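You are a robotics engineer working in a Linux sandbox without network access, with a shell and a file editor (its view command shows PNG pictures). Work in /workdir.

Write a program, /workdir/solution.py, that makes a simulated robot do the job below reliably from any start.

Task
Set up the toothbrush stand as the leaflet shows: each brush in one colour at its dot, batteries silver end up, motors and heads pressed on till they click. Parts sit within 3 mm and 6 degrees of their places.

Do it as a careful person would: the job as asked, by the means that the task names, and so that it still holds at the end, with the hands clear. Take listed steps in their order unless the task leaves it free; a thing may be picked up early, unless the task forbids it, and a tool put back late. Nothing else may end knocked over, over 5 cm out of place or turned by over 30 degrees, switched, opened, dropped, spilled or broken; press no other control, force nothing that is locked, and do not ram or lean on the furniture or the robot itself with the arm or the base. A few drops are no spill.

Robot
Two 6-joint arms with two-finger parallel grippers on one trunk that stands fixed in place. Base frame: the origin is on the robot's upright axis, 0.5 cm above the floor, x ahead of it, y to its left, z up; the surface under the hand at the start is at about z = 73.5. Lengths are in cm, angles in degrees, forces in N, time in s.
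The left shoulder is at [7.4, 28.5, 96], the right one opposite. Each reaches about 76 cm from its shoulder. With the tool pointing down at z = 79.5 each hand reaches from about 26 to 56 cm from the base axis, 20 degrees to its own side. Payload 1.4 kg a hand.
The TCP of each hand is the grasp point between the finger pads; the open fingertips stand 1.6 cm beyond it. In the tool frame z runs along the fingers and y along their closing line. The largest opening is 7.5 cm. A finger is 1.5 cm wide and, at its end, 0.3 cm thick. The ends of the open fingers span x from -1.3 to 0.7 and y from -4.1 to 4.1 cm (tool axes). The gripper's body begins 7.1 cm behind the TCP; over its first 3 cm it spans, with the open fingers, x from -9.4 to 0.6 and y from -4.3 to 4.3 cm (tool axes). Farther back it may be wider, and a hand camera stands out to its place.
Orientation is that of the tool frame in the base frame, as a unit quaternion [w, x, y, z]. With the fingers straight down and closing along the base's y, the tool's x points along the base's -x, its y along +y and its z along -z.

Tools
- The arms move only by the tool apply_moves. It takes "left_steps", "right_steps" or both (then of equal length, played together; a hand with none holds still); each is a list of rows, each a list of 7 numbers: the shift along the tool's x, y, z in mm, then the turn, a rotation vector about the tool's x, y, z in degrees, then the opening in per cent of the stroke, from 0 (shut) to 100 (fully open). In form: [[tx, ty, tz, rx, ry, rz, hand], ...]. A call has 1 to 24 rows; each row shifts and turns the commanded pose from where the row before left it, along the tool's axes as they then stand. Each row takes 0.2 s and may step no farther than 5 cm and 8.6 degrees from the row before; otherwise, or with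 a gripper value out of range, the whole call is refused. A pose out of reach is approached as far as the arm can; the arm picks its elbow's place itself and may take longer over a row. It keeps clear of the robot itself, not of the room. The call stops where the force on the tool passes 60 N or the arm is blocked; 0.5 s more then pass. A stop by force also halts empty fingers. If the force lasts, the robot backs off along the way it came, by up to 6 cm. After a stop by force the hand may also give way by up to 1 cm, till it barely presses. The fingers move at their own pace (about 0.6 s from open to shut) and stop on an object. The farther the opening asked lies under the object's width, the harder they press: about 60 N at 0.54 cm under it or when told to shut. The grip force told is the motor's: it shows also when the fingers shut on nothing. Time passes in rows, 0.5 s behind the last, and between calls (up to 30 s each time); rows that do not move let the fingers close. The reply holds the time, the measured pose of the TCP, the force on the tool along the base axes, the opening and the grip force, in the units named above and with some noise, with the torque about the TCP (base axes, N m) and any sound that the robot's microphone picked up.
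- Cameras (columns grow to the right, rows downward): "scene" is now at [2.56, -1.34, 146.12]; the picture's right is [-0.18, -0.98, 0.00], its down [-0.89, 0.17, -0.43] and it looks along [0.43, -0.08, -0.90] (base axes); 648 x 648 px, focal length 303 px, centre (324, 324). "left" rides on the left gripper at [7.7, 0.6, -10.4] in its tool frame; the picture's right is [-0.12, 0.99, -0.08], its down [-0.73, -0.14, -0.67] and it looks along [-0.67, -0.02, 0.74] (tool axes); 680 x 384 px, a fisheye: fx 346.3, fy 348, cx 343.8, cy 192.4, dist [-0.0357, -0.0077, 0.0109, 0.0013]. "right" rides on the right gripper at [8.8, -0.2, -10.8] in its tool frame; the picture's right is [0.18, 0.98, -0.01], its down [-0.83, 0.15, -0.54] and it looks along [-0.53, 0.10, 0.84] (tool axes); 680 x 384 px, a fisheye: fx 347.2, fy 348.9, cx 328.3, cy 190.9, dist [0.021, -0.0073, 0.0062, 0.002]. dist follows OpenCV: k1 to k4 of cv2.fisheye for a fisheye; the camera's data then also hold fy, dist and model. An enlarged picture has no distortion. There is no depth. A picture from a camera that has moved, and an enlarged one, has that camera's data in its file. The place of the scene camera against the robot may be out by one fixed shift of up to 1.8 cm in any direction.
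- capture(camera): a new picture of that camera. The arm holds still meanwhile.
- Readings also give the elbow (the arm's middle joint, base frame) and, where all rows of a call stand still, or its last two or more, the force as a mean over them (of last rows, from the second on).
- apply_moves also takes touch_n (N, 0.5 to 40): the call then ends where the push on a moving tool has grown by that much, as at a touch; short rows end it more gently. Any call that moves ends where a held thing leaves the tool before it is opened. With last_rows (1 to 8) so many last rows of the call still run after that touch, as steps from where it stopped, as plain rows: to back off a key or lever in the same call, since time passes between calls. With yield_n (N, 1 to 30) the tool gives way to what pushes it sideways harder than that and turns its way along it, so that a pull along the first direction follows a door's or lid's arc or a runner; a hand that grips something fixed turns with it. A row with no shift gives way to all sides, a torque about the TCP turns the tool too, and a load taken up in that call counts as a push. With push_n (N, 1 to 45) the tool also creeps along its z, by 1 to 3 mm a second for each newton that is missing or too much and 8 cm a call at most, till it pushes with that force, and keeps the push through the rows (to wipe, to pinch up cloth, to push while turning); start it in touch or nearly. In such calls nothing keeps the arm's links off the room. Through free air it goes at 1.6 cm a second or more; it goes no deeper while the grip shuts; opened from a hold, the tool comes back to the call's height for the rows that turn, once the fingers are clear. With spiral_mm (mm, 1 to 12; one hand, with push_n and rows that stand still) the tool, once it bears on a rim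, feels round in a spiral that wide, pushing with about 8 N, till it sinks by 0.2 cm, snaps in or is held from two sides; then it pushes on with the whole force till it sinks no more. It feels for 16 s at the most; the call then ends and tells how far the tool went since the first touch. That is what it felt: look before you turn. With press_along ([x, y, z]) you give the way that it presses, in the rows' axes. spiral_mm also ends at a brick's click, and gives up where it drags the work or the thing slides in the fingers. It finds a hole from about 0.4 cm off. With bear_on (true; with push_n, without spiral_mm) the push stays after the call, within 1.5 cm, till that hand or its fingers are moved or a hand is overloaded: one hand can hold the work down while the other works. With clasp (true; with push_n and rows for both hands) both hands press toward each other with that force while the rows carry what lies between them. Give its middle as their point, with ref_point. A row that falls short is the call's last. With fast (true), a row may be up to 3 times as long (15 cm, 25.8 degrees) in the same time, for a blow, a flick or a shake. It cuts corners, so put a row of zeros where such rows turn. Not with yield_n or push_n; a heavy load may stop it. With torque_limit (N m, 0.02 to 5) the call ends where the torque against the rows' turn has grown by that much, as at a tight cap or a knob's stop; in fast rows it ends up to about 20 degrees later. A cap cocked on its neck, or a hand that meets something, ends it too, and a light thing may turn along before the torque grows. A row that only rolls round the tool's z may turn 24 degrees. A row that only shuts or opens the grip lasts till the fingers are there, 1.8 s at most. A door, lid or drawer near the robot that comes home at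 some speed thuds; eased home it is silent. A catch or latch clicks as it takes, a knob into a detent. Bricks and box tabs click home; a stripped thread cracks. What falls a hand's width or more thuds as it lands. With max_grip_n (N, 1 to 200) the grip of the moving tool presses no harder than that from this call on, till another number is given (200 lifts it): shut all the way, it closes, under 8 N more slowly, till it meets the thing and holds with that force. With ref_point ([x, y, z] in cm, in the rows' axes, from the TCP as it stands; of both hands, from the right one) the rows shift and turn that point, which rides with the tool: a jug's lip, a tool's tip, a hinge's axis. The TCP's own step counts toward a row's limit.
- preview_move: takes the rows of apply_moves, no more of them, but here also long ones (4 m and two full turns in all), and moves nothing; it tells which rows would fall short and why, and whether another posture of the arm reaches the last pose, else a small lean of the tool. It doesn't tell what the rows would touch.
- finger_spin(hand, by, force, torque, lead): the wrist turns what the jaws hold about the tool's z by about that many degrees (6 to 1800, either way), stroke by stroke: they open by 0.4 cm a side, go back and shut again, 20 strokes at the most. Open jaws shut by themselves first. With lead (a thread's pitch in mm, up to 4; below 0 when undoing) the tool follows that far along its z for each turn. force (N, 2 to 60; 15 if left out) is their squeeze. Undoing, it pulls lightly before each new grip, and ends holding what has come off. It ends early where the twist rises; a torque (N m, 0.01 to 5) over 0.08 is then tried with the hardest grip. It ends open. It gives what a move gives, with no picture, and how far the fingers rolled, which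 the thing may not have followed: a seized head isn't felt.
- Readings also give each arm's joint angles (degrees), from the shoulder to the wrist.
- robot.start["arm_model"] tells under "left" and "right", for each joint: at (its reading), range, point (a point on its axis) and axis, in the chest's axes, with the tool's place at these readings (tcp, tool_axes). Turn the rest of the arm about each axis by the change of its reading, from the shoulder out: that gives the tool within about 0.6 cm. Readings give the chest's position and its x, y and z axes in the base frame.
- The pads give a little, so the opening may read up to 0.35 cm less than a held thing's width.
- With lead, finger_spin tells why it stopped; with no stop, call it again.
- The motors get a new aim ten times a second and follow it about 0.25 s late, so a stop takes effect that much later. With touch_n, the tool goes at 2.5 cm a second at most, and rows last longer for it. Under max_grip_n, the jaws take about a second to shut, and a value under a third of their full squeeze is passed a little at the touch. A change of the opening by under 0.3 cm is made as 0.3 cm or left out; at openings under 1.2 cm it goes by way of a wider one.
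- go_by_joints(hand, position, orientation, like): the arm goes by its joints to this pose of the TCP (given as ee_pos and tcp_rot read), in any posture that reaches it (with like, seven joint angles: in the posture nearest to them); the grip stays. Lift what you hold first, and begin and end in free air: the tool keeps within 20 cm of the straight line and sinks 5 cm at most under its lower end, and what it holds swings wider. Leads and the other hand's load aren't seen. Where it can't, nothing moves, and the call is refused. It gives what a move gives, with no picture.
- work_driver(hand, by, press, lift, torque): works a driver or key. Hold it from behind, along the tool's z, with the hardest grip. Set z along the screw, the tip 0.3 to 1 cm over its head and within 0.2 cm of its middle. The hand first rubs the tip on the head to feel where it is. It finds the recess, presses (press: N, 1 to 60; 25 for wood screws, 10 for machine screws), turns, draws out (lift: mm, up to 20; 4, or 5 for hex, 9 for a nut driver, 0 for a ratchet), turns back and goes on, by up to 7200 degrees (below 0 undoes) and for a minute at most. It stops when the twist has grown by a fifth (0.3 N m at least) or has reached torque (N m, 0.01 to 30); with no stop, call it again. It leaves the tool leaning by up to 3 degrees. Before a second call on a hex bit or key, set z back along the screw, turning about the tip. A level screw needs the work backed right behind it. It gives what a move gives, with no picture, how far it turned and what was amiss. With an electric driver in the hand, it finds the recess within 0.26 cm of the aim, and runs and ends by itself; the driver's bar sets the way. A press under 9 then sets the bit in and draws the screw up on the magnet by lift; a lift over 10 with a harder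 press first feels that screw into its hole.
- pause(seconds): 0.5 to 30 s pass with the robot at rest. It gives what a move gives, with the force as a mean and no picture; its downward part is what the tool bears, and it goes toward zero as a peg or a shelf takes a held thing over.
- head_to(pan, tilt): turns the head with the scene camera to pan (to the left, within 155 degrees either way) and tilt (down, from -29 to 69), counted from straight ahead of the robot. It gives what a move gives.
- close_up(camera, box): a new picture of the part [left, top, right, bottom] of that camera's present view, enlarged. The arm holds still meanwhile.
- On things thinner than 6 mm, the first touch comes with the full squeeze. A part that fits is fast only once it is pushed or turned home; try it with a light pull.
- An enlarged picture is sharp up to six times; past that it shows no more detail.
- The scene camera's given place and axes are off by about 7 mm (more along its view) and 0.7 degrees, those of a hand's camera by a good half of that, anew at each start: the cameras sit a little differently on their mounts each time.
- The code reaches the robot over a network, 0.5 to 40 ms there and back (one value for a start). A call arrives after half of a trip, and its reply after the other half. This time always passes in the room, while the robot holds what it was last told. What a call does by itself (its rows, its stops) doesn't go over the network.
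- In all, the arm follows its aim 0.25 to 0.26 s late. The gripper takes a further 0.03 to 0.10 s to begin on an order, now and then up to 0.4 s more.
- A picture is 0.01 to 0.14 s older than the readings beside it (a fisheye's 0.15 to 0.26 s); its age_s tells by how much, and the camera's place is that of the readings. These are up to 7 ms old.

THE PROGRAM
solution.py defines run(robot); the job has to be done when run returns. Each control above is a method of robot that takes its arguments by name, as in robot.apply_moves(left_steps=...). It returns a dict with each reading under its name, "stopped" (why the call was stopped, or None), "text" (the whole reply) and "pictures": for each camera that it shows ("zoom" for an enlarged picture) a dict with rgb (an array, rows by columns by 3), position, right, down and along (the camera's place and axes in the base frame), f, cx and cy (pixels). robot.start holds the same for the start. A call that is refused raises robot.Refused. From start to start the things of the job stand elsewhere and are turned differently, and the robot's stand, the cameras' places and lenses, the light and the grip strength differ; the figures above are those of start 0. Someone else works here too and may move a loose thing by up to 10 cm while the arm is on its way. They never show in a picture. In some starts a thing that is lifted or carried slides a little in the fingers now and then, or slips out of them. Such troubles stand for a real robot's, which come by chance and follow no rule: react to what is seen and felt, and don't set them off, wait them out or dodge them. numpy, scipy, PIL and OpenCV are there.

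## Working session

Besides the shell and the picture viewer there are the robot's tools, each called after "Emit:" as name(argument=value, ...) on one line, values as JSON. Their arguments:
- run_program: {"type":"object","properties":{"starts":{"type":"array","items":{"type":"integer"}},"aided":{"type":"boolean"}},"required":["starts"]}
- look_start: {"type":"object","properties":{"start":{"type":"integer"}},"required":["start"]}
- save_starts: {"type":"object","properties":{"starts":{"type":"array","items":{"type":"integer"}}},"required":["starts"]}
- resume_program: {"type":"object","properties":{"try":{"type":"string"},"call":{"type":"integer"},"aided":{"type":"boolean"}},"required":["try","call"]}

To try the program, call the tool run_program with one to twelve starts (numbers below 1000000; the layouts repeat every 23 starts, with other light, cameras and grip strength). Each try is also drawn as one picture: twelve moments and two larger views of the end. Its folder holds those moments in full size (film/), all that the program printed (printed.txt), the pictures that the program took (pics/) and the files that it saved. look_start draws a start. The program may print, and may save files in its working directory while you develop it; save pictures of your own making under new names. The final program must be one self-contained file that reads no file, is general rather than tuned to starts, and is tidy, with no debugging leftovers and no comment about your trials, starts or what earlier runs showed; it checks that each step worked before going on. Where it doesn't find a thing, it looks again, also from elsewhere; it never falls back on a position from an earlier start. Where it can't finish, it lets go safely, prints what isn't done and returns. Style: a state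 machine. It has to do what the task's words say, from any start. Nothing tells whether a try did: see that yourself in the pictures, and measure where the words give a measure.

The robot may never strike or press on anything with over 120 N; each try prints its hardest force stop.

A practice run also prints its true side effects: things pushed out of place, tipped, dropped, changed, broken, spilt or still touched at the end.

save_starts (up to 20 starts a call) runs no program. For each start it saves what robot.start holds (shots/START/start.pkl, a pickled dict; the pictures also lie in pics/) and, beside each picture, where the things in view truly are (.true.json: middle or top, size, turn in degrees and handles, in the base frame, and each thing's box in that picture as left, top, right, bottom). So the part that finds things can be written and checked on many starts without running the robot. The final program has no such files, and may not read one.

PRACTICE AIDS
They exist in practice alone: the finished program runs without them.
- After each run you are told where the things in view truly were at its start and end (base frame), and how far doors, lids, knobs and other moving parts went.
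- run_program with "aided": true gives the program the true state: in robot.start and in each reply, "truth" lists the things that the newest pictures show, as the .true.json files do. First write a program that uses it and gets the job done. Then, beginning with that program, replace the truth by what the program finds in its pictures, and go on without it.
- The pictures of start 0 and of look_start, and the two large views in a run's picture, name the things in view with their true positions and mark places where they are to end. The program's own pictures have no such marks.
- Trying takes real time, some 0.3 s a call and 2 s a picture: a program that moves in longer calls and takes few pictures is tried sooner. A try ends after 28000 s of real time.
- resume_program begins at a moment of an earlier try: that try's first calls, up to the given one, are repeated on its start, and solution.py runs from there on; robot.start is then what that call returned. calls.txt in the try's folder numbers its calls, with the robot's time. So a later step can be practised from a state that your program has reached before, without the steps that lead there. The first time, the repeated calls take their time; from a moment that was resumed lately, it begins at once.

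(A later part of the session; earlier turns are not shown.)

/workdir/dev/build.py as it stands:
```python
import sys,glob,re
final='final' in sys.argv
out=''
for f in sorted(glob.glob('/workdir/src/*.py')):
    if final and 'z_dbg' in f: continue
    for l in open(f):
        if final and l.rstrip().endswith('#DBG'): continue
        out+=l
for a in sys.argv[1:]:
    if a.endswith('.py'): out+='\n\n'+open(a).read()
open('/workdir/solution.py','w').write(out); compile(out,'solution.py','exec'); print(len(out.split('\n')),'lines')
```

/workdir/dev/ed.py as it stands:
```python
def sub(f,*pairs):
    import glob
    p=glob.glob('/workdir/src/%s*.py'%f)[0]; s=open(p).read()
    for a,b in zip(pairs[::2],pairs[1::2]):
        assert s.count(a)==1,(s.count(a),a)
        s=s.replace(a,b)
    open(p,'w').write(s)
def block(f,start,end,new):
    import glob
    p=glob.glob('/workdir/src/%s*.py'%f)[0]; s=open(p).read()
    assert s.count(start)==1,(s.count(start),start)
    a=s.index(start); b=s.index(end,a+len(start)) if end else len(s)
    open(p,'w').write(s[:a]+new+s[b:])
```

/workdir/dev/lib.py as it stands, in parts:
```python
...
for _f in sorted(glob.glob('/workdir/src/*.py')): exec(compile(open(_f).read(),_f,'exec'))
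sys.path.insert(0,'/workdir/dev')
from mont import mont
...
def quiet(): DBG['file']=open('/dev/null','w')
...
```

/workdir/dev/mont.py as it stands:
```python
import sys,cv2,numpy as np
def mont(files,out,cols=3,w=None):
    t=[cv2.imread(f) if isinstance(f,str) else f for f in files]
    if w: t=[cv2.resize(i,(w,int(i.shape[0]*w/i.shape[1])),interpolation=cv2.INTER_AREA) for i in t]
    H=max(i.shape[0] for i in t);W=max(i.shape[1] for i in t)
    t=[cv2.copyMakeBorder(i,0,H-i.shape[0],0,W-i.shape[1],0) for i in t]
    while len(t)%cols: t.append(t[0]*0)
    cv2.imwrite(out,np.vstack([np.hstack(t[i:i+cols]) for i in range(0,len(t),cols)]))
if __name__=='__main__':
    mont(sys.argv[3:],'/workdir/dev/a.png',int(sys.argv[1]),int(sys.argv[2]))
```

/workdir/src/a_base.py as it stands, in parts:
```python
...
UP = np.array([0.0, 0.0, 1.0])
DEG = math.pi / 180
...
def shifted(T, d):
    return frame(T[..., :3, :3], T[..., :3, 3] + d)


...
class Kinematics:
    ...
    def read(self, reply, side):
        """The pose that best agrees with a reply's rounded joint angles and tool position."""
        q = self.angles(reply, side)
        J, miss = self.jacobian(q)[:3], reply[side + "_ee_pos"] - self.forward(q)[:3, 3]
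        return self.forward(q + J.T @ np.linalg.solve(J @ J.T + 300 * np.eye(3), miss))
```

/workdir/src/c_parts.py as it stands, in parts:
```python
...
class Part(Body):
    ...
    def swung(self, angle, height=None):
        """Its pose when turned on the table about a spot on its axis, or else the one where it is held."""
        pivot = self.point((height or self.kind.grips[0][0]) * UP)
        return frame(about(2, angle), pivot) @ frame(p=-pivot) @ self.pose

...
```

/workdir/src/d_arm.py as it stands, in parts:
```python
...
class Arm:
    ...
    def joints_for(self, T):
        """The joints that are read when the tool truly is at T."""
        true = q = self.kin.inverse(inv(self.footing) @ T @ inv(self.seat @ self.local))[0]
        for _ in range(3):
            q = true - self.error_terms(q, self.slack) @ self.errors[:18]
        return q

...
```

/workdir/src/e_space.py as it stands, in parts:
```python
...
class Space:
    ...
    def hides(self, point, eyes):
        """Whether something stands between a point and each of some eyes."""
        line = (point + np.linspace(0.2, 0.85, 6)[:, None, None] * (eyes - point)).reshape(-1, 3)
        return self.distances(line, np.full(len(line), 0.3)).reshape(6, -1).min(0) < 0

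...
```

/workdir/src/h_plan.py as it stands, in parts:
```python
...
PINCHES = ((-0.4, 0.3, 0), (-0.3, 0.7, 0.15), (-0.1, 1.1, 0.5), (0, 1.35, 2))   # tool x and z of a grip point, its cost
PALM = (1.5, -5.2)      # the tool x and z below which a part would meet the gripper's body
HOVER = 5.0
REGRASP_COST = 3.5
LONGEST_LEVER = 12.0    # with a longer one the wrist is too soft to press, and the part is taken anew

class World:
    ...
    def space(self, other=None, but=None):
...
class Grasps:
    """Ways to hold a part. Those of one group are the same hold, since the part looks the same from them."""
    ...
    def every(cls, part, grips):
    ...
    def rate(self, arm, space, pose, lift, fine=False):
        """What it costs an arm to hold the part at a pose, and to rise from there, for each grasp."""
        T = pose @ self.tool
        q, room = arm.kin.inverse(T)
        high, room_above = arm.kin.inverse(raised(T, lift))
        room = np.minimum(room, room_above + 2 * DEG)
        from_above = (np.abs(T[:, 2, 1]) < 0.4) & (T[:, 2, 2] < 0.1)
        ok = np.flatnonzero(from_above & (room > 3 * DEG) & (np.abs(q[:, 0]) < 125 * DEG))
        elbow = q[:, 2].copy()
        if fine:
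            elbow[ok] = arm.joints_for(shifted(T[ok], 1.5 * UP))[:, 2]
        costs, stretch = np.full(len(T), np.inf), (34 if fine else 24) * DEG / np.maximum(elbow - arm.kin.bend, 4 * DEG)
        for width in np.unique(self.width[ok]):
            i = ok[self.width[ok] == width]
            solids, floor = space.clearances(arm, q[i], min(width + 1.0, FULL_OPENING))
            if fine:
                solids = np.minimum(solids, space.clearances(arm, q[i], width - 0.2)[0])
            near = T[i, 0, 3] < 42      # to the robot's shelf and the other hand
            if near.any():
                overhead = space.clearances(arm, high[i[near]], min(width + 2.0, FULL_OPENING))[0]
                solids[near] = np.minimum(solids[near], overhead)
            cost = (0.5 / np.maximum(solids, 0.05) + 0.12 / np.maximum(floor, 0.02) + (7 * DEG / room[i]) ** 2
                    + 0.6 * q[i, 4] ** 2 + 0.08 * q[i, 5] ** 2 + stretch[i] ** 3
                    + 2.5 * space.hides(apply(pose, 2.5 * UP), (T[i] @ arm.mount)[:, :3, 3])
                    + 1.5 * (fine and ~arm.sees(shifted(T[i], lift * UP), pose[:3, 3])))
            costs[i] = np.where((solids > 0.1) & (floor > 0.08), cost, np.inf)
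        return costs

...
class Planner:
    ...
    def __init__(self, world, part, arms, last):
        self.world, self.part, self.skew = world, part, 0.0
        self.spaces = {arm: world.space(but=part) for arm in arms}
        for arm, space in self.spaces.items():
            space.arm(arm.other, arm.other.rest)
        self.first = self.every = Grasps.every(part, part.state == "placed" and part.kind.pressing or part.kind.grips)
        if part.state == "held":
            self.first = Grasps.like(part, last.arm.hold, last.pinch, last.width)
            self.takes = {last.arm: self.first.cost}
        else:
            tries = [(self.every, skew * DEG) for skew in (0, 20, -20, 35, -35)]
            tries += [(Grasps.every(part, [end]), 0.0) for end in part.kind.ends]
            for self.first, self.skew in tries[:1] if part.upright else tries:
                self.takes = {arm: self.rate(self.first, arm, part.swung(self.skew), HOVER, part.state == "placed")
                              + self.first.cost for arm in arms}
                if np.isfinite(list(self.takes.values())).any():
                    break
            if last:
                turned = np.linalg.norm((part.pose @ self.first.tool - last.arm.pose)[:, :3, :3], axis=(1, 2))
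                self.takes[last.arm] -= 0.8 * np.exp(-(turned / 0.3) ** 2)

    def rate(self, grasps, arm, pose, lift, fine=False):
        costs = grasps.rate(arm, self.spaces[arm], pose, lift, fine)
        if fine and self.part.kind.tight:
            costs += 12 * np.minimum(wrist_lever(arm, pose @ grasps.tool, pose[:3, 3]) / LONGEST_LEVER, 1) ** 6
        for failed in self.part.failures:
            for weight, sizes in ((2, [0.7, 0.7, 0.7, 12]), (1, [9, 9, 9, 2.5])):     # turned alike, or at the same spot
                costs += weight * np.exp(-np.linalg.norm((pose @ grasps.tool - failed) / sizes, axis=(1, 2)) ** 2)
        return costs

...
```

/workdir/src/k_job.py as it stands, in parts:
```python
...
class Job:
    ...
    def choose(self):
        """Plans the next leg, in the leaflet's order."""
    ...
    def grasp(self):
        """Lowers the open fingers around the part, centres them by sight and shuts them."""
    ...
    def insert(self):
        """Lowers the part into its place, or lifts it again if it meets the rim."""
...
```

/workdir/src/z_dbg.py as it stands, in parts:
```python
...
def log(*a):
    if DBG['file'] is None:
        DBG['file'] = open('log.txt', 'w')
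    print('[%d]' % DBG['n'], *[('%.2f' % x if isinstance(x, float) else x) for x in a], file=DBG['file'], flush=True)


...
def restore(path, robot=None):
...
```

```bash
cd /workdir && cp -r src dev/src_047 && cat > dev/p36.py <<'EOF'
import sys; sys.path.insert(0,'/workdir/dev')
from ed import *
sub('h_', '''        if fine:
            elbow[ok] = arm.joints_for(shifted(T[ok], 1.5 * UP))[:, 2]
''','''        elbow[ok] = arm.joints_for(shifted(T[ok], 1.5 * fine * UP))[:, 2]
''',
"+ 2.5 * space.hides(", "+ (2.5 if fine else 5) * space.hides(",
'''PALM = (1.5''','''SKEWS = ((0, 0), (20, 3), (-20, 3), (35, 6), (-35, 6))   # how far shutting fingers may swing a lying part, its cost
PALM = (1.5''',
"REGRASP_COST = 3.5\n", "REGRASP_COST, END_GRIP_COST = 3.5, 9\n")
block('h_', "            tries = [(self.every, skew * DEG)", "            if last:\n", '''            self.choose_takes()
''')
sub('h_', '''    def rate(self, grasps, arm, pose, lift, fine=False):
''','''    def choose_takes(self):
        """Settles whether the part is taken squarely, askew or by an end, and what each such grasp costs each arm."""
        part, found = self.part, []
        tries = [(self.every, skew * DEG, price) for skew, price in SKEWS]
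        tries += [(Grasps.every(part, [end]), 0.0, END_GRIP_COST) for end in part.kind.ends]
        for grasps, skew, price in tries[:1] if part.upright else tries:
            if all(price < least for least, *_ in found):
                takes = {arm: self.rate(grasps, arm, part.swung(skew), HOVER, part.state == "placed") + grasps.cost
                         for arm in self.spaces}
                found.append((price + np.min(list(takes.values())), grasps, skew, takes))
        _, self.first, self.skew, self.takes = min(found, key=lambda f: f[0])

    def rate(self, grasps, arm, pose, lift, fine=False):
''')
EOF
python3 dev/p36.py && cat > dev/t121.py <<'EOF'
import os
os.environ['OMP_NUM_THREADS']=os.environ['OPENBLAS_NUM_THREADS']='1'
exec(open('/workdir/dev/lib.py').read())
quiet()
# replan every CHOOSE->APPROACH of the runs, and compare with what was planned then
for run in sorted(glob.glob('/workdir/runs/'+sys.argv[1])):
    same=0; t=time.time()
    for n,name,side,cost,g,skew in re.findall(r'\[(\d+)\] leg (.*) (left|right) cost (\S+) g (\S+) \S+ skew (\S+)',open(run+'/log.txt').read()):
        if len(sys.argv)>2 and sys.argv[2] not in name: continue
        job=restore(run+'/ck/ck_%s.pkl'%n)
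        if job.state.name!='CHOOSE': continue
        s=job.choose(); leg=job.leg
        if s.name not in('APPROACH','CARRY'): print(run[-9:],n,name,s); continue
        g2=math.atan2(-leg.grasp[2,0],-leg.grasp[2,2])/DEG
        if abs(leg.cost-float(cost))>1 or abs(g2-float(g))>11 or leg.arm.side!=side or abs(leg.skew-float(skew))>.05:
            print(run[-9:],n,name,side,cost,g,skew,'->',leg.part,leg.arm.side,'%.1f %.0f %.2f'%(leg.cost,g2,leg.skew),'fold %.0f'%((leg.arm.joints_for(leg.start)[2]-leg.arm.kin.bend)/DEG),flush=True)
        else: same+=1
    print(run[-9:],'same',same,'%.0fs'%(time.time()-t),flush=True)
EOF
(timeout 560 python3 dev/t121.py '049_*' motor; timeout 400 python3 dev/t121.py '044_*' motor) > /tmp/a.txt 2>&1 & timeout 560 python3 dev/t121.py '046_*' > /tmp/b.txt 2>&1; wait; cat /tmp/a.txt /tmp/b.txt
```

```text
start1052 same 1 4s
start1075 same 1 5s
start1098 365 blue motor left 26.46 140.00 0.00 -> blue motor left 19.6 140 0.35 fold 37
start1098 638 blue motor left 23.80 130.00 0.00 -> blue motor right 11.1 -40 -0.35 fold 42
start1098 same 6 25s
start1121 377 blue motor left 24.39 140.00 0.00 -> blue motor left 20.0 140 0.35 fold 38
start1121 same 1 8s
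start1023 same 8 38s
start1026 same 5 8s
start1027 same 7 23s
start1028 same 8 34s
start1029 344 blue motor left 25.31 140.00 0.00 -> blue motor left 20.0 140 0.35 fold 36
start1029 same 9 31s
start1030 same 7 20s
start1031 same 7 14s
start1032 same 8 46s
start1033 same 21 20s
start1034 same 24 56s
start1035 same 22 21s
start1036 223 battery left 2.05 20.00 0.00 -> battery left 2.1 35 0.00 fold 75
start1036 same 21 77s
start1037 same 24 53s
start1038 same 30 86s
start1039 same 23 49s
start1040 581 blue head right 11.31 50.00 0.00 -> blue head right 13.8 50 0.00 fold 45
start1040 same 22 47s
```

```bash
cd /workdir && python3 dev/build.py
```

```text
3085 lines
```

Emit:
run_program(starts=[1098,1121,1051,1053,1058,1049,1047,1046], aided=true)

```text
start 1098: the program ran to its end; ended at 999 s after 721 calls; force stops 0; side effects: the hand isn't clear of brushes green motor; picture: runs/050_start1098/film.png
truly, at the start (base frame, cm): toothbrush stand middle [46.9, -22.0, 75.7], turned -100.0 degrees; blue brush handle middle [32.1, -53.7, 77.1], turned -62.0 degrees; battery middle [35.6, -17.0, 76.1], turned -83.0 degrees; red brush handle middle [34.9, -4.4, 77.1], turned -152.0 degrees; battery middle [36.8, -25.2, 76.1], turned -95.0 degrees; green brush handle middle [56.6, 9.0, 77.1], turned 166.0 degrees; battery middle [55.2, -65.6, 76.1], turned 102.0 degrees; yellow rinsing beaker middle [34.9, -44.3, 77.8], turned -47.0 degrees; teal toothpaste tube middle [56.8, -15.0, 79.2], turned -38.0 degrees; blue brush motor middle [65.8, 0.4, 75.0], turned -81.0 degrees; blue brush head middle [51.6, -47.0, 77.5], turned -85.0 degrees; red brush motor middle [59.3, 0.4, 75.0], turned -73.0 degrees; red brush head middle [52.4, -43.5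, 77.5], turned -88.0 degrees; green brush motor middle [65.1, 11.9, 75.0], turned 180.0 degrees; green brush head middle [54.1, -50.8, 77.5], turned -104.0 degrees; spares holder middle [50.7, -47.9, 74.8], turned -89.0 degrees
truly, at the end (base frame, cm): toothbrush stand middle [46.9, -22.0, 75.7], turned -99.0 degrees; blue brush handle middle [47.8, -17.9, 78.6], turned -3.0 degrees; battery middle [46.1, -28.6, 80.8], turned -101.0 degrees; red brush handle middle [47.0, -23.2, 78.6], turned -160.0 degrees; green brush handle middle [46.1, -28.6, 78.6], turned 124.0 degrees; yellow rinsing beaker middle [34.9, -44.3, 77.8], turned -47.0 degrees; teal toothpaste tube middle [56.8, -15.0, 79.2], turned -38.0 degrees; blue brush motor middle [47.8, -17.9, 84.5], turned 54.0 degrees; blue brush head middle [51.6, -47.0, 77.5], turned -85.0 degrees; red brush motor middle [47.0, -23.2, 84.5], turned 178.0 degrees; red brush head middle [52.4, -43.5, 77.5], turned -88.0 degrees; green brush motor middle [36.8, -5.5, 77.1], turned 60.0 degrees; green brush head middle [54.1, -50.8, 77.5], turned -104.0 degrees; toothbrush leaflet middle [74.0, -30.2, 87.5], turned -94.0 degrees
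approach: the green motor isn't where it was
carry: the arm fell short
recover: the arm fell short
recover: the arm fell short
recover: the arm fell short
recover: the arm fell short
recover: the arm fell short
recover: the arm fell short
recover: the arm fell short
recover: the arm fell short
recover: the arm fell short
recover: the arm fell short
recover: the arm fell short
recover: the arm fell short
recover: the arm fell short
recover: the arm fell short
recover: the arm fell short
recover: the arm fell short
recover: the arm fell short
recover: the arm fell short
recover: the arm fell short
recover: the arm fell short
recover: the arm fell short
recover: the arm fell short
recover: the arm fell short
recover: the arm fell short
recover: the arm fell short
recover: the arm fell short
recover: the arm fell short
recover: the arm fell short
recover: the arm fell short
recover: the arm fell short
recover: the arm fell short
recover: the arm fell short
Not done: blue head, red head, green motor, green head, tube, beaker

start 1121: the program ran to its end; ended at 1483 s after 976 calls; force stops 0; side effects: none; picture: runs/050_start1121/film.png
truly, at the start (base frame, cm): toothbrush stand middle [46.9, -22.0, 75.7], turned -100.0 degrees; blue brush handle middle [32.1, -53.7, 77.1], turned -62.0 degrees; battery middle [35.6, -17.0, 76.1], turned -83.0 degrees; red brush handle middle [34.9, -4.4, 77.1], turned -152.0 degrees; battery middle [36.8, -25.2, 76.1], turned -95.0 degrees; green brush handle middle [56.6, 9.0, 77.1], turned 166.0 degrees; battery middle [55.1, -65.6, 76.1], turned 102.0 degrees; yellow rinsing beaker middle [34.9, -44.3, 77.8], turned -47.0 degrees; teal toothpaste tube middle [56.8, -15.0, 79.2], turned -38.0 degrees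; blue brush motor middle [65.8, 0.4, 75.0], turned -81.0 degrees; blue brush head middle [51.6, -47.0, 77.5], turned -85.0 degrees; red brush motor middle [59.3, 0.4, 75.0], turned -73.0 degrees; red brush head middle [52.4, -43.5, 77.5], turned -88.0 degrees; green brush motor middle [65.1, 11.9, 75.0], turned 180.0 degrees; green brush head middle [54.1, -50.8, 77.5], turned -104.0 degrees; spares holder middle [50.7, -47.9, 74.8], turned -89.0 degrees
truly, at the end (base frame, cm): toothbrush stand middle [46.9, -22.0, 75.7], turned -100.0 degrees; blue brush handle middle [47.8, -17.9, 78.6], turned -4.0 degrees; battery middle [46.0, -28.5, 80.8], turned -104.0 degrees; red brush handle middle [46.9, -23.2, 78.6], turned -160.0 degrees; battery middle [46.8, -23.2, 80.8], turned -86.0 degrees; green brush handle middle [46.0, -28.5, 78.6], turned 121.0 degrees; battery middle [47.8, -17.9, 80.8], turned 160.0 degrees; yellow rinsing beaker middle [48.9, -11.6, 79.3], turned 29.0 degrees; teal toothpaste tube middle [45.1, -33.6, 80.7], turned 80.0 degrees; blue brush motor middle [47.8, -17.9, 84.5], turned 51.0 degrees; blue brush head middle [47.7, -17.9, 89.4], turned -100.0 degrees; red brush motor middle [46.9, -23.2, 84.5], turned -55.0 degrees; red brush head middle [46.7, -23.2, 89.4], turned -99.0 degrees; green brush motor middle [46.0, -28.5, 84.5], turned 21.0 degrees; green brush head middle [45.8, -28.5, 89.4], turned -100.0 degrees; spares holder middle [50.8, -47.9, 74.8], turned -89.0 degrees
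The stand is set up.

start 1051: the program ran to its end; ended at 1805 s after 1168 calls; force stops 0; side effects: none; picture: runs/050_start1051/film.png
truly, at the start (base frame, cm): toothbrush stand middle [45.5, -6.0, 75.1], turned -125.0 degrees; blue brush handle middle [63.9, 30.8, 76.5], turned 3.0 degrees; battery middle [27.3, -30.9, 75.5], turned -57.0 degrees; red brush handle middle [41.7, 34.8, 76.5], turned 68.0 degrees; battery middle [43.4, -49.0, 75.5], turned 26.0 degrees; green brush handle middle [56.0, 34.7, 76.5], turned 89.0 degrees; battery middle [40.6, -23.2, 75.5], turned 52.0 degrees; yellow rinsing beaker middle [31.3, -44.1, 77.2], turned 103.0 degrees; teal toothpaste tube middle [31.5, -24.2, 78.7], turned -17.0 degrees; blue brush motor middle [65.3, 22.3, 74.4], turned 34.0 degrees; blue brush head middle [55.3, -34.9, 76.9], turned -59.0 degrees; red brush motor middle [57.0, 15.7, 74.4], turned 24.0 degrees; red brush head middle [56.1, -38.7, 76.9], turned -91.0 degrees; green brush motor middle [46.2, 23.8, 74.4], turned 76.0 degrees; green brush head middle [53.7, -41.8, 76.9], turned -85.0 degrees; spares holder middle [52.9, -37.4, 74.1], turned -95.0 degrees
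truly, at the end (base frame, cm): toothbrush stand middle [45.5, -6.0, 75.1], turned -125.0 degrees; blue brush handle middle [48.2, -2.6, 78.1], turned -34.0 degrees; red brush handle middle [45.0, -7.1, 78.1], turned 53.0 degrees; green brush handle middle [41.8, -11.6, 78.1], turned 83.0 degrees; yellow rinsing beaker middle [52.0, 2.6, 78.8], turned -138.0 degrees; teal toothpaste tube middle [38.8, -15.9, 80.2], turned 54.0 degrees; blue brush motor middle [48.2, -2.6, 84.1], turned 136.0 degrees; blue brush head middle [48.1, -2.6, 89.1], turned -125.0 degrees; red brush motor middle [45.0, -7.1, 84.1], turned 120.0 degrees; red brush head middle [44.9, -7.0, 89.1], turned -124.0 degrees; green brush motor middle [41.8, -11.6, 84.1], turned 99.0 degrees; green brush head middle [41.7, -11.5, 89.1], turned -124.0 degrees; spares holder middle [52.9, -37.4, 74.1], turned -95.0 degrees
check: the beaker isn't home yet
approach: the beaker isn't where it was
grasp: the beaker isn't where it was
grasp: the beaker isn't where it was
grasp: the beaker isn't where it was
grasp: the beaker isn't where it was
The stand is set up.

start 1053: the program ran to its end; ended at 1745 s after 1235 calls; force stops 0; side effects: none; picture: runs/050_start1053/film.png
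truly, at the start (base frame, cm): toothbrush stand middle [36.2, 1.5, 75.7], turned -101.0 degrees; blue brush handle middle [53.0, 31.4, 77.2], turned -139.0 degrees; battery middle [59.5, -28.8, 76.2], turned 65.0 degrees; red brush handle middle [40.8, 30.3, 77.2], turned 42.0 degrees; battery middle [30.0, -27.2, 76.2], turned -176.0 degrees; green brush handle middle [52.0, 19.8, 77.2], turned 90.0 degrees; battery middle [62.9, -31.1, 76.2], turned -139.0 degrees; yellow rinsing beaker middle [47.6, -13.0, 77.9], turned -4.0 degrees; teal toothpaste tube middle [23.9, -7.9, 79.4], turned -24.0 degrees; blue brush motor middle [47.3, 37.9, 75.0], turned 131.0 degrees; blue brush head middle [45.5, -35.6, 77.6], turned -97.0 degrees; red brush motor middle [57.5, 11.3, 75.0], turned -143.0 degrees; red brush head middle [44.1, -26.7, 77.6], turned -93.0 degrees; green brush motor middle [43.2, 22.0, 75.0], turned 178.0 degrees; green brush head middle [46.9, -32.9, 77.6], turned -82.0 degrees; spares holder middle [43.9, -31.5, 74.8], turned -92.0 degrees
truly, at the end (base frame, cm): toothbrush stand middle [36.2, 1.5, 75.7], turned -101.0 degrees; blue brush handle middle [37.3, 5.7, 78.8], turned 177.0 degrees; battery middle [37.3, 5.7, 81.0], turned 64.0 degrees; red brush handle middle [36.2, 0.3, 78.8], turned 37.0 degrees; battery middle [36.3, 0.3, 81.0], turned -168.0 degrees; green brush handle middle [35.2, -5.2, 78.8], turned 79.0 degrees; yellow rinsing beaker middle [38.6, 12.2, 79.5], turned 35.0 degrees; teal toothpaste tube middle [34.2, -10.5, 80.9], turned -102.0 degrees; blue brush motor middle [37.3, 5.7, 84.9], turned 66.0 degrees; blue brush head middle [37.2, 5.8, 89.9], turned -101.0 degrees; red brush motor middle [36.2, 0.3, 84.9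], turned -48.0 degrees; red brush head middle [36.1, 0.3, 90.0], turned -101.0 degrees; green brush motor middle [35.2, -5.2, 84.9], turned 27.0 degrees; green brush head middle [35.1, -5.2, 90.0], turned -101.0 degrees; spares holder middle [43.9, -31.5, 74.8], turned -92.0 degrees
insert: the red motor doesn't go in
The stand is set up.

start 1058: the program ran to its end; ended at 1445 s after 1002 calls; force stops 0; side effects: none; picture: runs/050_start1058/film.png
truly, at the start (base frame, cm): toothbrush stand middle [34.9, -5.9, 75.6], turned -118.0 degrees; blue brush handle middle [47.5, 28.9, 77.1], turned 120.0 degrees; battery middle [38.3, -50.2, 76.0], turned -131.0 degrees; red brush handle middle [42.7, -8.7, 77.1], turned 112.0 degrees; battery middle [18.4, -17.0, 76.0], turned 155.0 degrees; green brush handle middle [52.9, 5.7, 77.1], turned -2.0 degrees; battery middle [47.4, -22.7, 76.0], turned 65.0 degrees; yellow rinsing beaker middle [21.9, -39.5, 77.8], turned -67.0 degrees; teal toothpaste tube middle [43.9, -16.6, 79.3], turned 63.0 degrees; blue brush motor middle [38.6, 14.8, 74.9], turned -135.0 degrees; blue brush head middle [46.2, -37.3, 77.5], turned -124.0 degrees; red brush motor middle [49.2, 15.0, 74.9], turned 119.0 degrees; red brush head middle [44.5, -41.6, 77.5], turned -100.0 degrees; green brush motor middle [54.8, 34.0, 74.9], turned -144.0 degrees; green brush head middle [40.9, -43.4, 77.5], turned -117.0 degrees; spares holder middle [42.3, -39.0, 74.6], turned -120.0 degrees
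truly, at the end (base frame, cm): toothbrush stand middle [34.8, -5.9, 75.6], turned -118.0 degrees; blue brush handle middle [37.2, -2.2, 78.7], turned 70.0 degrees; battery middle [31.8, -12.2, 81.0], turned -84.0 degrees; red brush handle middle [34.5, -7.2, 78.7], turned 102.0 degrees; battery middle [34.5, -7.2, 81.0], turned -62.0 degrees; green brush handle middle [31.8, -12.1, 78.7], turned -39.0 degrees; yellow rinsing beaker middle [40.4, 3.8, 79.4], turned 63.0 degrees; teal toothpaste tube middle [29.2, -16.8, 80.9], turned 61.0 degrees; blue brush motor middle [37.2, -2.2, 84.9], turned -59.0 degrees; blue brush head middle [37.1, -2.1, 90.0], turned -120.0 degrees; red brush motor middle [34.5, -7.2, 84.9], turned 49.0 degrees; red brush head middle [34.3, -7.1, 90.0], turned -120.0 degrees; green brush motor middle [31.8, -12.1, 84.9], turned 44.0 degrees; green brush head middle [31.7, -12.0, 90.0], turned -119.0 degrees; spares holder middle [42.3, -39.0, 74.6], turned -120.0 degrees
inspect: the arm fell short
inspect: the arm fell short
The stand is set up.

start 1049: the program ran to its end; ended at 2025 s after 1448 calls; force stops 0; side effects: none; picture: runs/050_start1049/film.png
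truly, at the start (base frame, cm): toothbrush stand middle [40.8, 16.8, 76.7], turned -95.0 degrees; blue brush handle middle [39.8, 44.3, 78.1], turned 174.0 degrees; battery middle [51.2, -5.5, 77.1], turned 152.0 degrees; red brush handle middle [58.3, 19.3, 78.1], turned 138.0 degrees; battery middle [46.7, -20.2, 77.1], turned -102.0 degrees; green brush handle middle [30.9, 41.6, 78.1], turned -161.0 degrees; battery middle [45.3, -0.3, 77.1], turned -80.0 degrees; yellow rinsing beaker middle [40.3, -8.4, 78.8], turned -76.0 degrees; teal toothpaste tube middle [51.7, 18.0, 80.2], turned 168.0 degrees; blue brush motor middle [52.4, 34.6, 78.1], turned -78.0 degrees; blue brush head middle [61.1, -10.5, 78.5], turned -110.0 degrees; red brush motor middle [57.4, 48.7, 75.9], turned -118.0 degrees; red brush head middle [60.7, -15.8, 78.5], turned -66.0 degrees; green brush motor middle [34.4, 36.3, 75.9], turned 15.0 degrees; green brush head middle [61.9, -4.4, 78.5], turned -87.0 degrees; bathroom door lever middle [27.2, -66.3, 102.7], turned to -0.0 degrees (shut 0.0, open 40.0)
truly, at the end (base frame, cm): toothbrush stand middle [40.8, 16.8, 76.7], turned -95.0 degrees; blue brush handle middle [41.4, 21.2, 79.7], turned 139.0 degrees; red brush handle middle [40.9, 15.7, 79.7], turned 124.0 degrees; green brush handle middle [40.5, 10.2, 79.7], turned 129.0 degrees; battery middle [41.4, 21.1, 81.9], turned -57.0 degrees; yellow rinsing beaker middle [41.9, 27.6, 80.3], turned -145.0 degrees; teal toothpaste tube middle [40.2, 5.0, 81.8], turned 85.0 degrees; blue brush motor middle [41.4, 21.2, 85.6], turned -73.0 degrees; blue brush head middle [41.2, 21.2, 90.6], turned -94.0 degrees; red brush motor middle [40.9, 15.7, 85.6], turned 76.0 degrees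; red brush head middle [40.8, 15.7, 90.6], turned -94.0 degrees; green brush motor middle [40.5, 10.2, 85.6], turned 152.0 degrees; green brush head middle [40.4, 10.2, 90.6], turned -95.0 degrees; spares holder middle [60.1, -9.6, 75.7], turned -92.0 degrees
truly, parts that move: bathroom door lever turns from 0 (shut) to 40 (open) degrees: -0 at the start, -0 to -0 on the way, -0 at the end
insert: the arm fell short
carry: the arm fell short
carry: the arm fell short
carry: the arm fell short
carry: the arm fell short
carry: the arm fell short
check: the tube isn't home yet
approach: the beaker isn't where it was
The stand is set up.

start 1047: the program ran to its end; ended at 1646 s after 1111 calls; force stops 0; side effects: none; picture: runs/050_start1047/film.png
truly, at the start (base frame, cm): toothbrush stand middle [35.5, 21.0, 75.1], turned -67.0 degrees; blue brush handle middle [68.9, 45.2, 76.6], turned 147.0 degrees; battery middle [37.6, -11.0, 75.5], turned -124.0 degrees; red brush handle middle [23.0, 40.4, 76.6], turned 55.0 degrees; battery middle [51.1, 23.6, 75.5], turned -15.0 degrees; green brush handle middle [32.8, -25.6, 76.6], turned -138.0 degrees; battery middle [51.9, 4.7, 75.5], turned 112.0 degrees; yellow rinsing beaker middle [30.4, 48.5, 77.3], turned -9.0 degrees; teal toothpaste tube middle [56.1, 43.5, 78.7], turned 2.0 degrees; blue brush motor middle [53.6, 10.9, 76.6], turned -47.0 degrees; blue brush head middle [55.1, -2.8, 77.0], turned -79.0 degrees; red brush motor middle [22.6, 53.5, 74.4], turned -125.0 degrees; red brush head middle [58.1, -11.1, 77.0], turned -49.0 degrees; green brush motor middle [43.0, 44.9, 74.4], turned -30.0 degrees; green brush head middle [55.3, -6.2, 77.0], turned -72.0 degrees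; spares holder middle [54.8, -9.2, 74.1], turned -68.0 degrees
truly, at the end (base frame, cm): toothbrush stand middle [35.5, 21.0, 75.1], turned -67.0 degrees; blue brush handle middle [33.9, 25.2, 78.1], turned -135.0 degrees; red brush handle middle [36.1, 20.1, 78.1], turned 83.0 degrees; battery middle [34.0, 25.2, 80.4], turned -11.0 degrees; green brush handle middle [38.3, 14.9, 78.1], turned -126.0 degrees; yellow rinsing beaker middle [31.4, 31.1, 78.8], turned 134.0 degrees; teal toothpaste tube middle [40.3, 10.0, 80.3], turned -68.0 degrees; blue brush motor middle [33.9, 25.2, 84.2], turned -84.0 degrees; blue brush head middle [33.8, 25.1, 89.3], turned -67.0 degrees; red brush motor middle [36.1, 20.1, 84.2], turned -46.0 degrees; red brush head middle [36.0, 20.0, 89.3], turned -67.0 degrees; green brush motor middle [38.3, 14.9, 84.2], turned 158.0 degrees; green brush head middle [38.2, 14.8, 89.3], turned -66.0 degrees; spares holder middle [54.8, -9.2, 74.1], turned -68.0 degrees
truly, parts that move: bathroom door lever turns from 0 (shut) to 40 (open) degrees: -0 at the start, -0 to -0 on the way, -0 at the end
carry: the arm fell short
The stand is set up.

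start 1046: the program ran to its end; ended at 1499 s after 999 calls; force stops 0; side effects: none; picture: runs/050_start1046/film.png
truly, at the start (base frame, cm): toothbrush stand middle [41.1, -8.2, 76.7], turned -20.0 degrees; blue brush handle middle [54.6, 25.6, 78.1], turned 24.0 degrees; battery middle [35.4, -36.0, 77.1], turned 90.0 degrees; red brush handle middle [41.0, 23.4, 78.1], turned 21.0 degrees; battery middle [31.5, -52.8, 77.1], turned 115.0 degrees; green brush handle middle [48.1, 14.6, 78.1], turned 60.0 degrees; battery middle [26.0, -60.7, 77.1], turned 21.0 degrees; yellow rinsing beaker middle [30.9, -39.6, 78.8], turned -105.0 degrees; teal toothpaste tube middle [41.8, -29.3, 80.2], turned -10.0 degrees; blue brush motor middle [65.8, 5.2, 76.0], turned -55.0 degrees; blue brush head middle [41.8, -53.6, 78.5], turned -109.0 degrees; red brush motor middle [66.2, 12.5, 76.0], turned -47.0 degrees; red brush head middle [47.4, -51.5, 78.5], turned -104.0 degrees; green brush motor middle [46.1, 8.9, 76.0], turned 117.0 degrees; green brush head middle [45.3, -46.4, 78.5], turned -130.0 degrees; spares holder middle [43.6, -49.8, 75.8], turned -117.0 degrees
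truly, at the end (base frame, cm): toothbrush stand middle [41.1, -8.2, 76.7], turned -20.0 degrees; blue brush handle middle [37.2, -6.6, 79.6], turned -15.0 degrees; battery middle [37.1, -6.6, 81.8], turned 150.0 degrees; red brush handle middle [42.2, -8.4, 79.6], turned 23.0 degrees; green brush handle middle [47.2, -10.2, 79.6], turned 60.0 degrees; battery middle [42.2, -8.4, 81.8], turned 22.0 degrees; yellow rinsing beaker middle [31.3, -4.5, 80.3], turned 32.0 degrees; teal toothpaste tube middle [51.9, -12.0, 81.7], turned 159.0 degrees; blue brush motor middle [37.2, -6.6, 85.4], turned 144.0 degrees; blue brush head middle [37.1, -6.7, 90.3], turned -19.0 degrees; red brush motor middle [42.2, -8.4, 85.4], turned 147.0 degrees; red brush head middle [42.1, -8.5, 90.3], turned -20.0 degrees; green brush motor middle [47.2, -10.2, 85.4], turned 12.0 degrees; green brush head middle [47.2, -10.3, 90.3], turned -20.0 degrees; spares holder middle [43.6, -49.8, 75.8], turned -117.0 degrees; toothbrush leaflet middle [69.5, -28.3, 88.1], turned -95.0 degrees
check: the tube isn't home yet
The stand is set up.
```

```bash
cd /workdir; grep -n "TROUBLE" runs/050_start1098/log.txt | head -4; n=$(grep -n "TROUBLE the arm fell" runs/050_start1098/log.txt | head -1 | cut -d: -f1); sed -n "$((n-30)),$((n+22))p" runs/050_start1098/log.txt | cut -c1-330
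```

```text
633:[591] TROUBLE the green motor isn't where it was
653:[621] TROUBLE the arm fell short
657:[624] TROUBLE the arm fell short
663:[627] TROUBLE the arm fell short
[583] base [-0.03  0.01  0.  ] 25 32
[584] stand left 1136 1368 [ 0.06 -0.08  0.02  0.02  0.01 -0.12] 
[584] base [-0.05  0.04 -0.03] 59 69
[584] check red motor [0.97] [ 0.   -0.   -0.   -0.24  0.34 -0.  ] True
[584] == CHOOSE red motor t=848 real=950 MB=231/260
[584] leg green motor left cost 18.19 g 130.00 1.10 skew 0.00 None [37.28 -3.79 75.25]
[584] == APPROACH green motor t=848 real=955 MB=231/260
[591] moved before picture 0.05
[591] ends 0.18 0.33
[591] loose green motor 0.59 0.23 [   2.49   -1.59   -0.13   -2.58    0.79 -167.43]
[591] TROUBLE the green motor isn't where it was
[591] == RECOVER green motor t=868 real=966 MB=231/260
[594] == CHOOSE green motor t=872 real=968 MB=231/260
[594] == SEARCH green motor t=872 real=968 MB=231/260
[597] creep 7.50 [-0.01 -0.2   0.18 -0.03 -0.1   0.  ] [-0.5  -1.73  0.    0.76 -0.77  0.6 ]
[602] census green motor 0.87 [64.42 11.48 75.22] False True
[602] == CHOOSE green motor t=884 real=976 MB=231/260
[602] leg green motor left cost 9.19 g -40.00 1.10 skew 0.00 None [36.   -6.   73.97]
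[602] == APPROACH green motor t=884 real=980 MB=231/260
[607] loose green motor 0.89 0.98 [-0.12  0.02  0.1   0.    0.48 -1.42]
[609] == GRASP green motor t=900 real=989 MB=231/260
[611] poise 1 [3, 4] [-0.   -0.06] 1.33 fold 58.13
[612] dipped [-0.02 -0.09  0.06] 1.66 [1.19 0.02 0.02]
[613] loose green motor 0.54 0.88 [-0.02  0.18  0.07 -0.   -0.01  0.16]
[613] grasp miss [-0.    0.26 -0.01] gap 5.76
[614] poise 1 [3, 4] [ 0.03 -0.09] 0.09 fold 58.11
[616] closed 2.46 2.56 56.20
[617] == CARRY green motor t=910 real=997 MB=231/260
[621] REPLY None ['right hand out of reach, approached as far as the arm can: row 21 (row 21: the arm would meet the other arm; short by 0.3 cm and 0.0 degrees)']
[621] astray [  0.75  -3.94  15.02 -11.73   0.83   1.1 ] [0. 0. 0. 0. 0. 0.] [2.9 2.6 5.6]
[621] TROUBLE the arm fell short
[621] == RECOVER green motor t=922 real=1012 MB=231/260
[624] REPLY None ['left hand out of reach, approached as far as the arm can: row 1 (row 1: the arm would meet the other arm; short by 3.2 cm and 3.0 degrees)']
[624] astray [-0.22 -7.46 -2.59  8.37  1.59  0.88] [0. 0. 0. 0. 0. 0.] [1.6 1.4 1.7]
[624] TROUBLE the arm fell short
[624] == RECOVER green motor t=925 real=1015 MB=231/260
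[625] REFUSED go_by_joints it found no way there; nothing moved
[625] anchor refused
[627] REPLY None ['left hand out of reach, approached as far as the arm can: row 1 (row 1: the arm would meet the other arm; short by 2.0 cm and 2.0 degrees)']
[627] astray [ 0.07 -7.5  -2.52  8.27  0.01  0.89] [0. 0. 0. 0. 0. 0.] [-0.5  0.6  1.4]
[627] TROUBLE the arm fell short
[627] == RECOVER green motor t=928 real=1017 MB=231/260
[628] REFUSED go_by_joints it found no way there; nothing moved
[628] anchor refused
[630] REPLY None ['left hand out of reach, approached as far as the arm can: row 1 (row 1: the arm would meet the other arm; short by 2.2 cm and 2.0 degrees)']
[630] astray [ 0.08 -7.49 -2.54  8.36  0.    0.88] [0. 0. 0. 0. 0. 0.] [-1.1  0.8  0.5]
[630] TROUBLE the arm fell short
[630] == RECOVER green motor t=930 real=1020 MB=231/260
[631] REFUSED go_by_joints it found no way there; nothing moved
[631] anchor refused
[633] REPLY None ['left hand out of reach, approached as far as the arm can: row 1 (row 1: the arm would meet the other arm; short by 2.2 cm and 2.0 degrees)']
[633] astray [ 0.08 -7.49 -2.54  8.36  0.    0.88] [0. 0. 0. 0. 0. 0.] [-1.   1.3  1.6]
[633] TROUBLE the arm fell short
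```

```bash
cd /workdir && for s in 1049 1047 1058; do echo "### $s"; grep -B4 "TROUBLE the arm fell" runs/050_start$s/log.txt | cut -c1-300; done
```

```text
### 1049
[1086] seen at [ 0.07 -0.94 -0.97] True
[1087] dipped [-0.   -0.93  0.93] -2.98 [-2.35 -1.47  1.56]
[1088] dipped [ 0.04 -1.11 -0.62] 3.26 [-1.2   6.27 -3.72]
[1089] astray [-0.19 -4.16  7.51 -3.71 -0.29 -0.77] [0. 0. 0. 0. 0. 0.] [ 0.1  1.2 -2.1]
[1089] TROUBLE the arm fell short
--
[1134] stand left 484 561 [ 0.11 -0.21 -0.21 -0.18  0.86 -0.26] 
[1134] tight route 3.20 2 [0.7  3.45] [12, 17]
[1136] REPLY None ['right hand out of reach, approached as far as the arm can: row 3 (row 3: the arm would meet the other arm; short by 1.2 cm and 1.0 degrees)']
[1136] astray [  1.67 -15.92  66.92 -50.83   1.42   2.98] [0. 0. 0. 0. 0. 0.] [ 0.1 -5.2 -5.9]
[1136] TROUBLE the arm fell short
--
[1140] == CARRY green head t=1529 real=2044 MB=233/276
[1140] tight route 3.20 2 [3.45 0.63] [17, 12]
[1141] REPLY None ['right hand out of reach, approached as far as the arm can: row 1 (row 1: the arm would meet the other arm; short by 0.6 cm and 1.0 degrees)']
[1141] astray [-71.56 -41.11  82.34 -11.93 -29.97 -97.28] [0. 0. 0. 0. 0. 0.] [-0.5 -0.7 -1.4]
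[1141] TROUBLE the arm fell short
--
[1151] stand left 464 538 [ 0.1   0.24 -0.01  0.04 -0.14  0.15] 
[1151] tight route 3.20 2 [0.57 3.45] [12, 17]
[1153] REPLY None ['right hand out of reach, approached as far as the arm can: row 3 (row 3: the arm would meet the other arm; short by 0.9 cm and 1.0 degrees)']
[1153] astray [  1.37 -16.45  68.87 -51.43   1.32   2.48] [0. 0. 0. 0. 0. 0.] [-0.7 -4.8 -5.1]
[1153] TROUBLE the arm fell short
--
[1163] stand left 490 564 [-0.    0.05 -0.01  0.07 -0.01  0.06] 
[1163] tight route 3.20 2 [0.82 3.45] [12, 17]
[1165] REPLY None ['right hand out of reach, approached as far as the arm can: row 3 (row 3: the arm would meet the other arm; short by 1.0 cm and 1.0 degrees)']
[1165] astray [  1.3  -14.45  64.73 -50.28   1.21   2.58] [0. 0. 0. 0. 0. 0.] [-0.1 -6.9 -6.5]
[1165] TROUBLE the arm fell short
--
[1175] stand left 441 522 [ 0.03  0.06  0.07  0.04 -0.05  0.12] 
[1175] tight route 3.20 2 [0.53 3.45] [12, 17]
[1176] REPLY None ['right hand out of reach, approached as far as the arm can: row 24 (row 24: the arm would meet the other arm; short by 0.7 cm and 0.0 degrees)']
[1176] astray [ 0.7   2.36  0.09 -1.26  1.05  1.83] [0. 0. 0. 0. 0. 0.] [ 0.8 -1.4  2.6]
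[1176] TROUBLE the arm fell short
### 1047
[428] stand left 922 1244 [ 0.19 -0.02 -0.16 -0.47  0.34 -0.51] 
[428] tight route 3.20 2 [0.5  2.88] [12, 17]
[430] REPLY None ['right hand out of reach, approached as far as the arm can: row 7 (row 7: the arm would meet the other arm; short by 2.1 cm and 0.0 degrees)']
[430] astray [  1.02 -10.82  73.48 -61.57   1.45   1.66] [0. 0. 0. 0. 0. 0.] [-0.6 -6.4 -5.1]
[430] TROUBLE the arm fell short
### 1058
[938] stand right 1152 1381 [-0.05  0.01  0.08 -0.2  -0.34 -0.03] 
[938] check beaker [0.71 0.63] [ 0.09  0.1  -0.18  0.42 -0.48 -0.04] False
[940] REPLY None ['left hand out of reach, approached as far as the arm can: row 21 (row 21: the arm would meet the other arm; short by 1.7 cm and 3.0 degrees)']
[940] astray [-0.52 -5.28 14.58 -1.51  1.2   0.95] [0. 0. 0. 0. 0. 0.] [-0.2  3.4 -2.3]
[940] TROUBLE the arm fell short
--
[968] stand right 1134 1334 [-0.07  0.03  0.05 -0.13 -0.32 -0.09] 
[968] check beaker [0.72 0.64] [ 0.09  0.1  -0.19  0.39 -0.49 -0.09] False
[970] REPLY None ['left hand out of reach, approached as far as the arm can: row 14 (row 14: the arm would meet the other arm; short by 2.2 cm and 3.0 degrees)']
[970] astray [ -0.87  -8.27  53.02 -25.77   0.8   -0.78] [0. 0. 0. 0. 0. 0.] [ 0.2  4.8 -3. ]
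[970] TROUBLE the arm fell short
```

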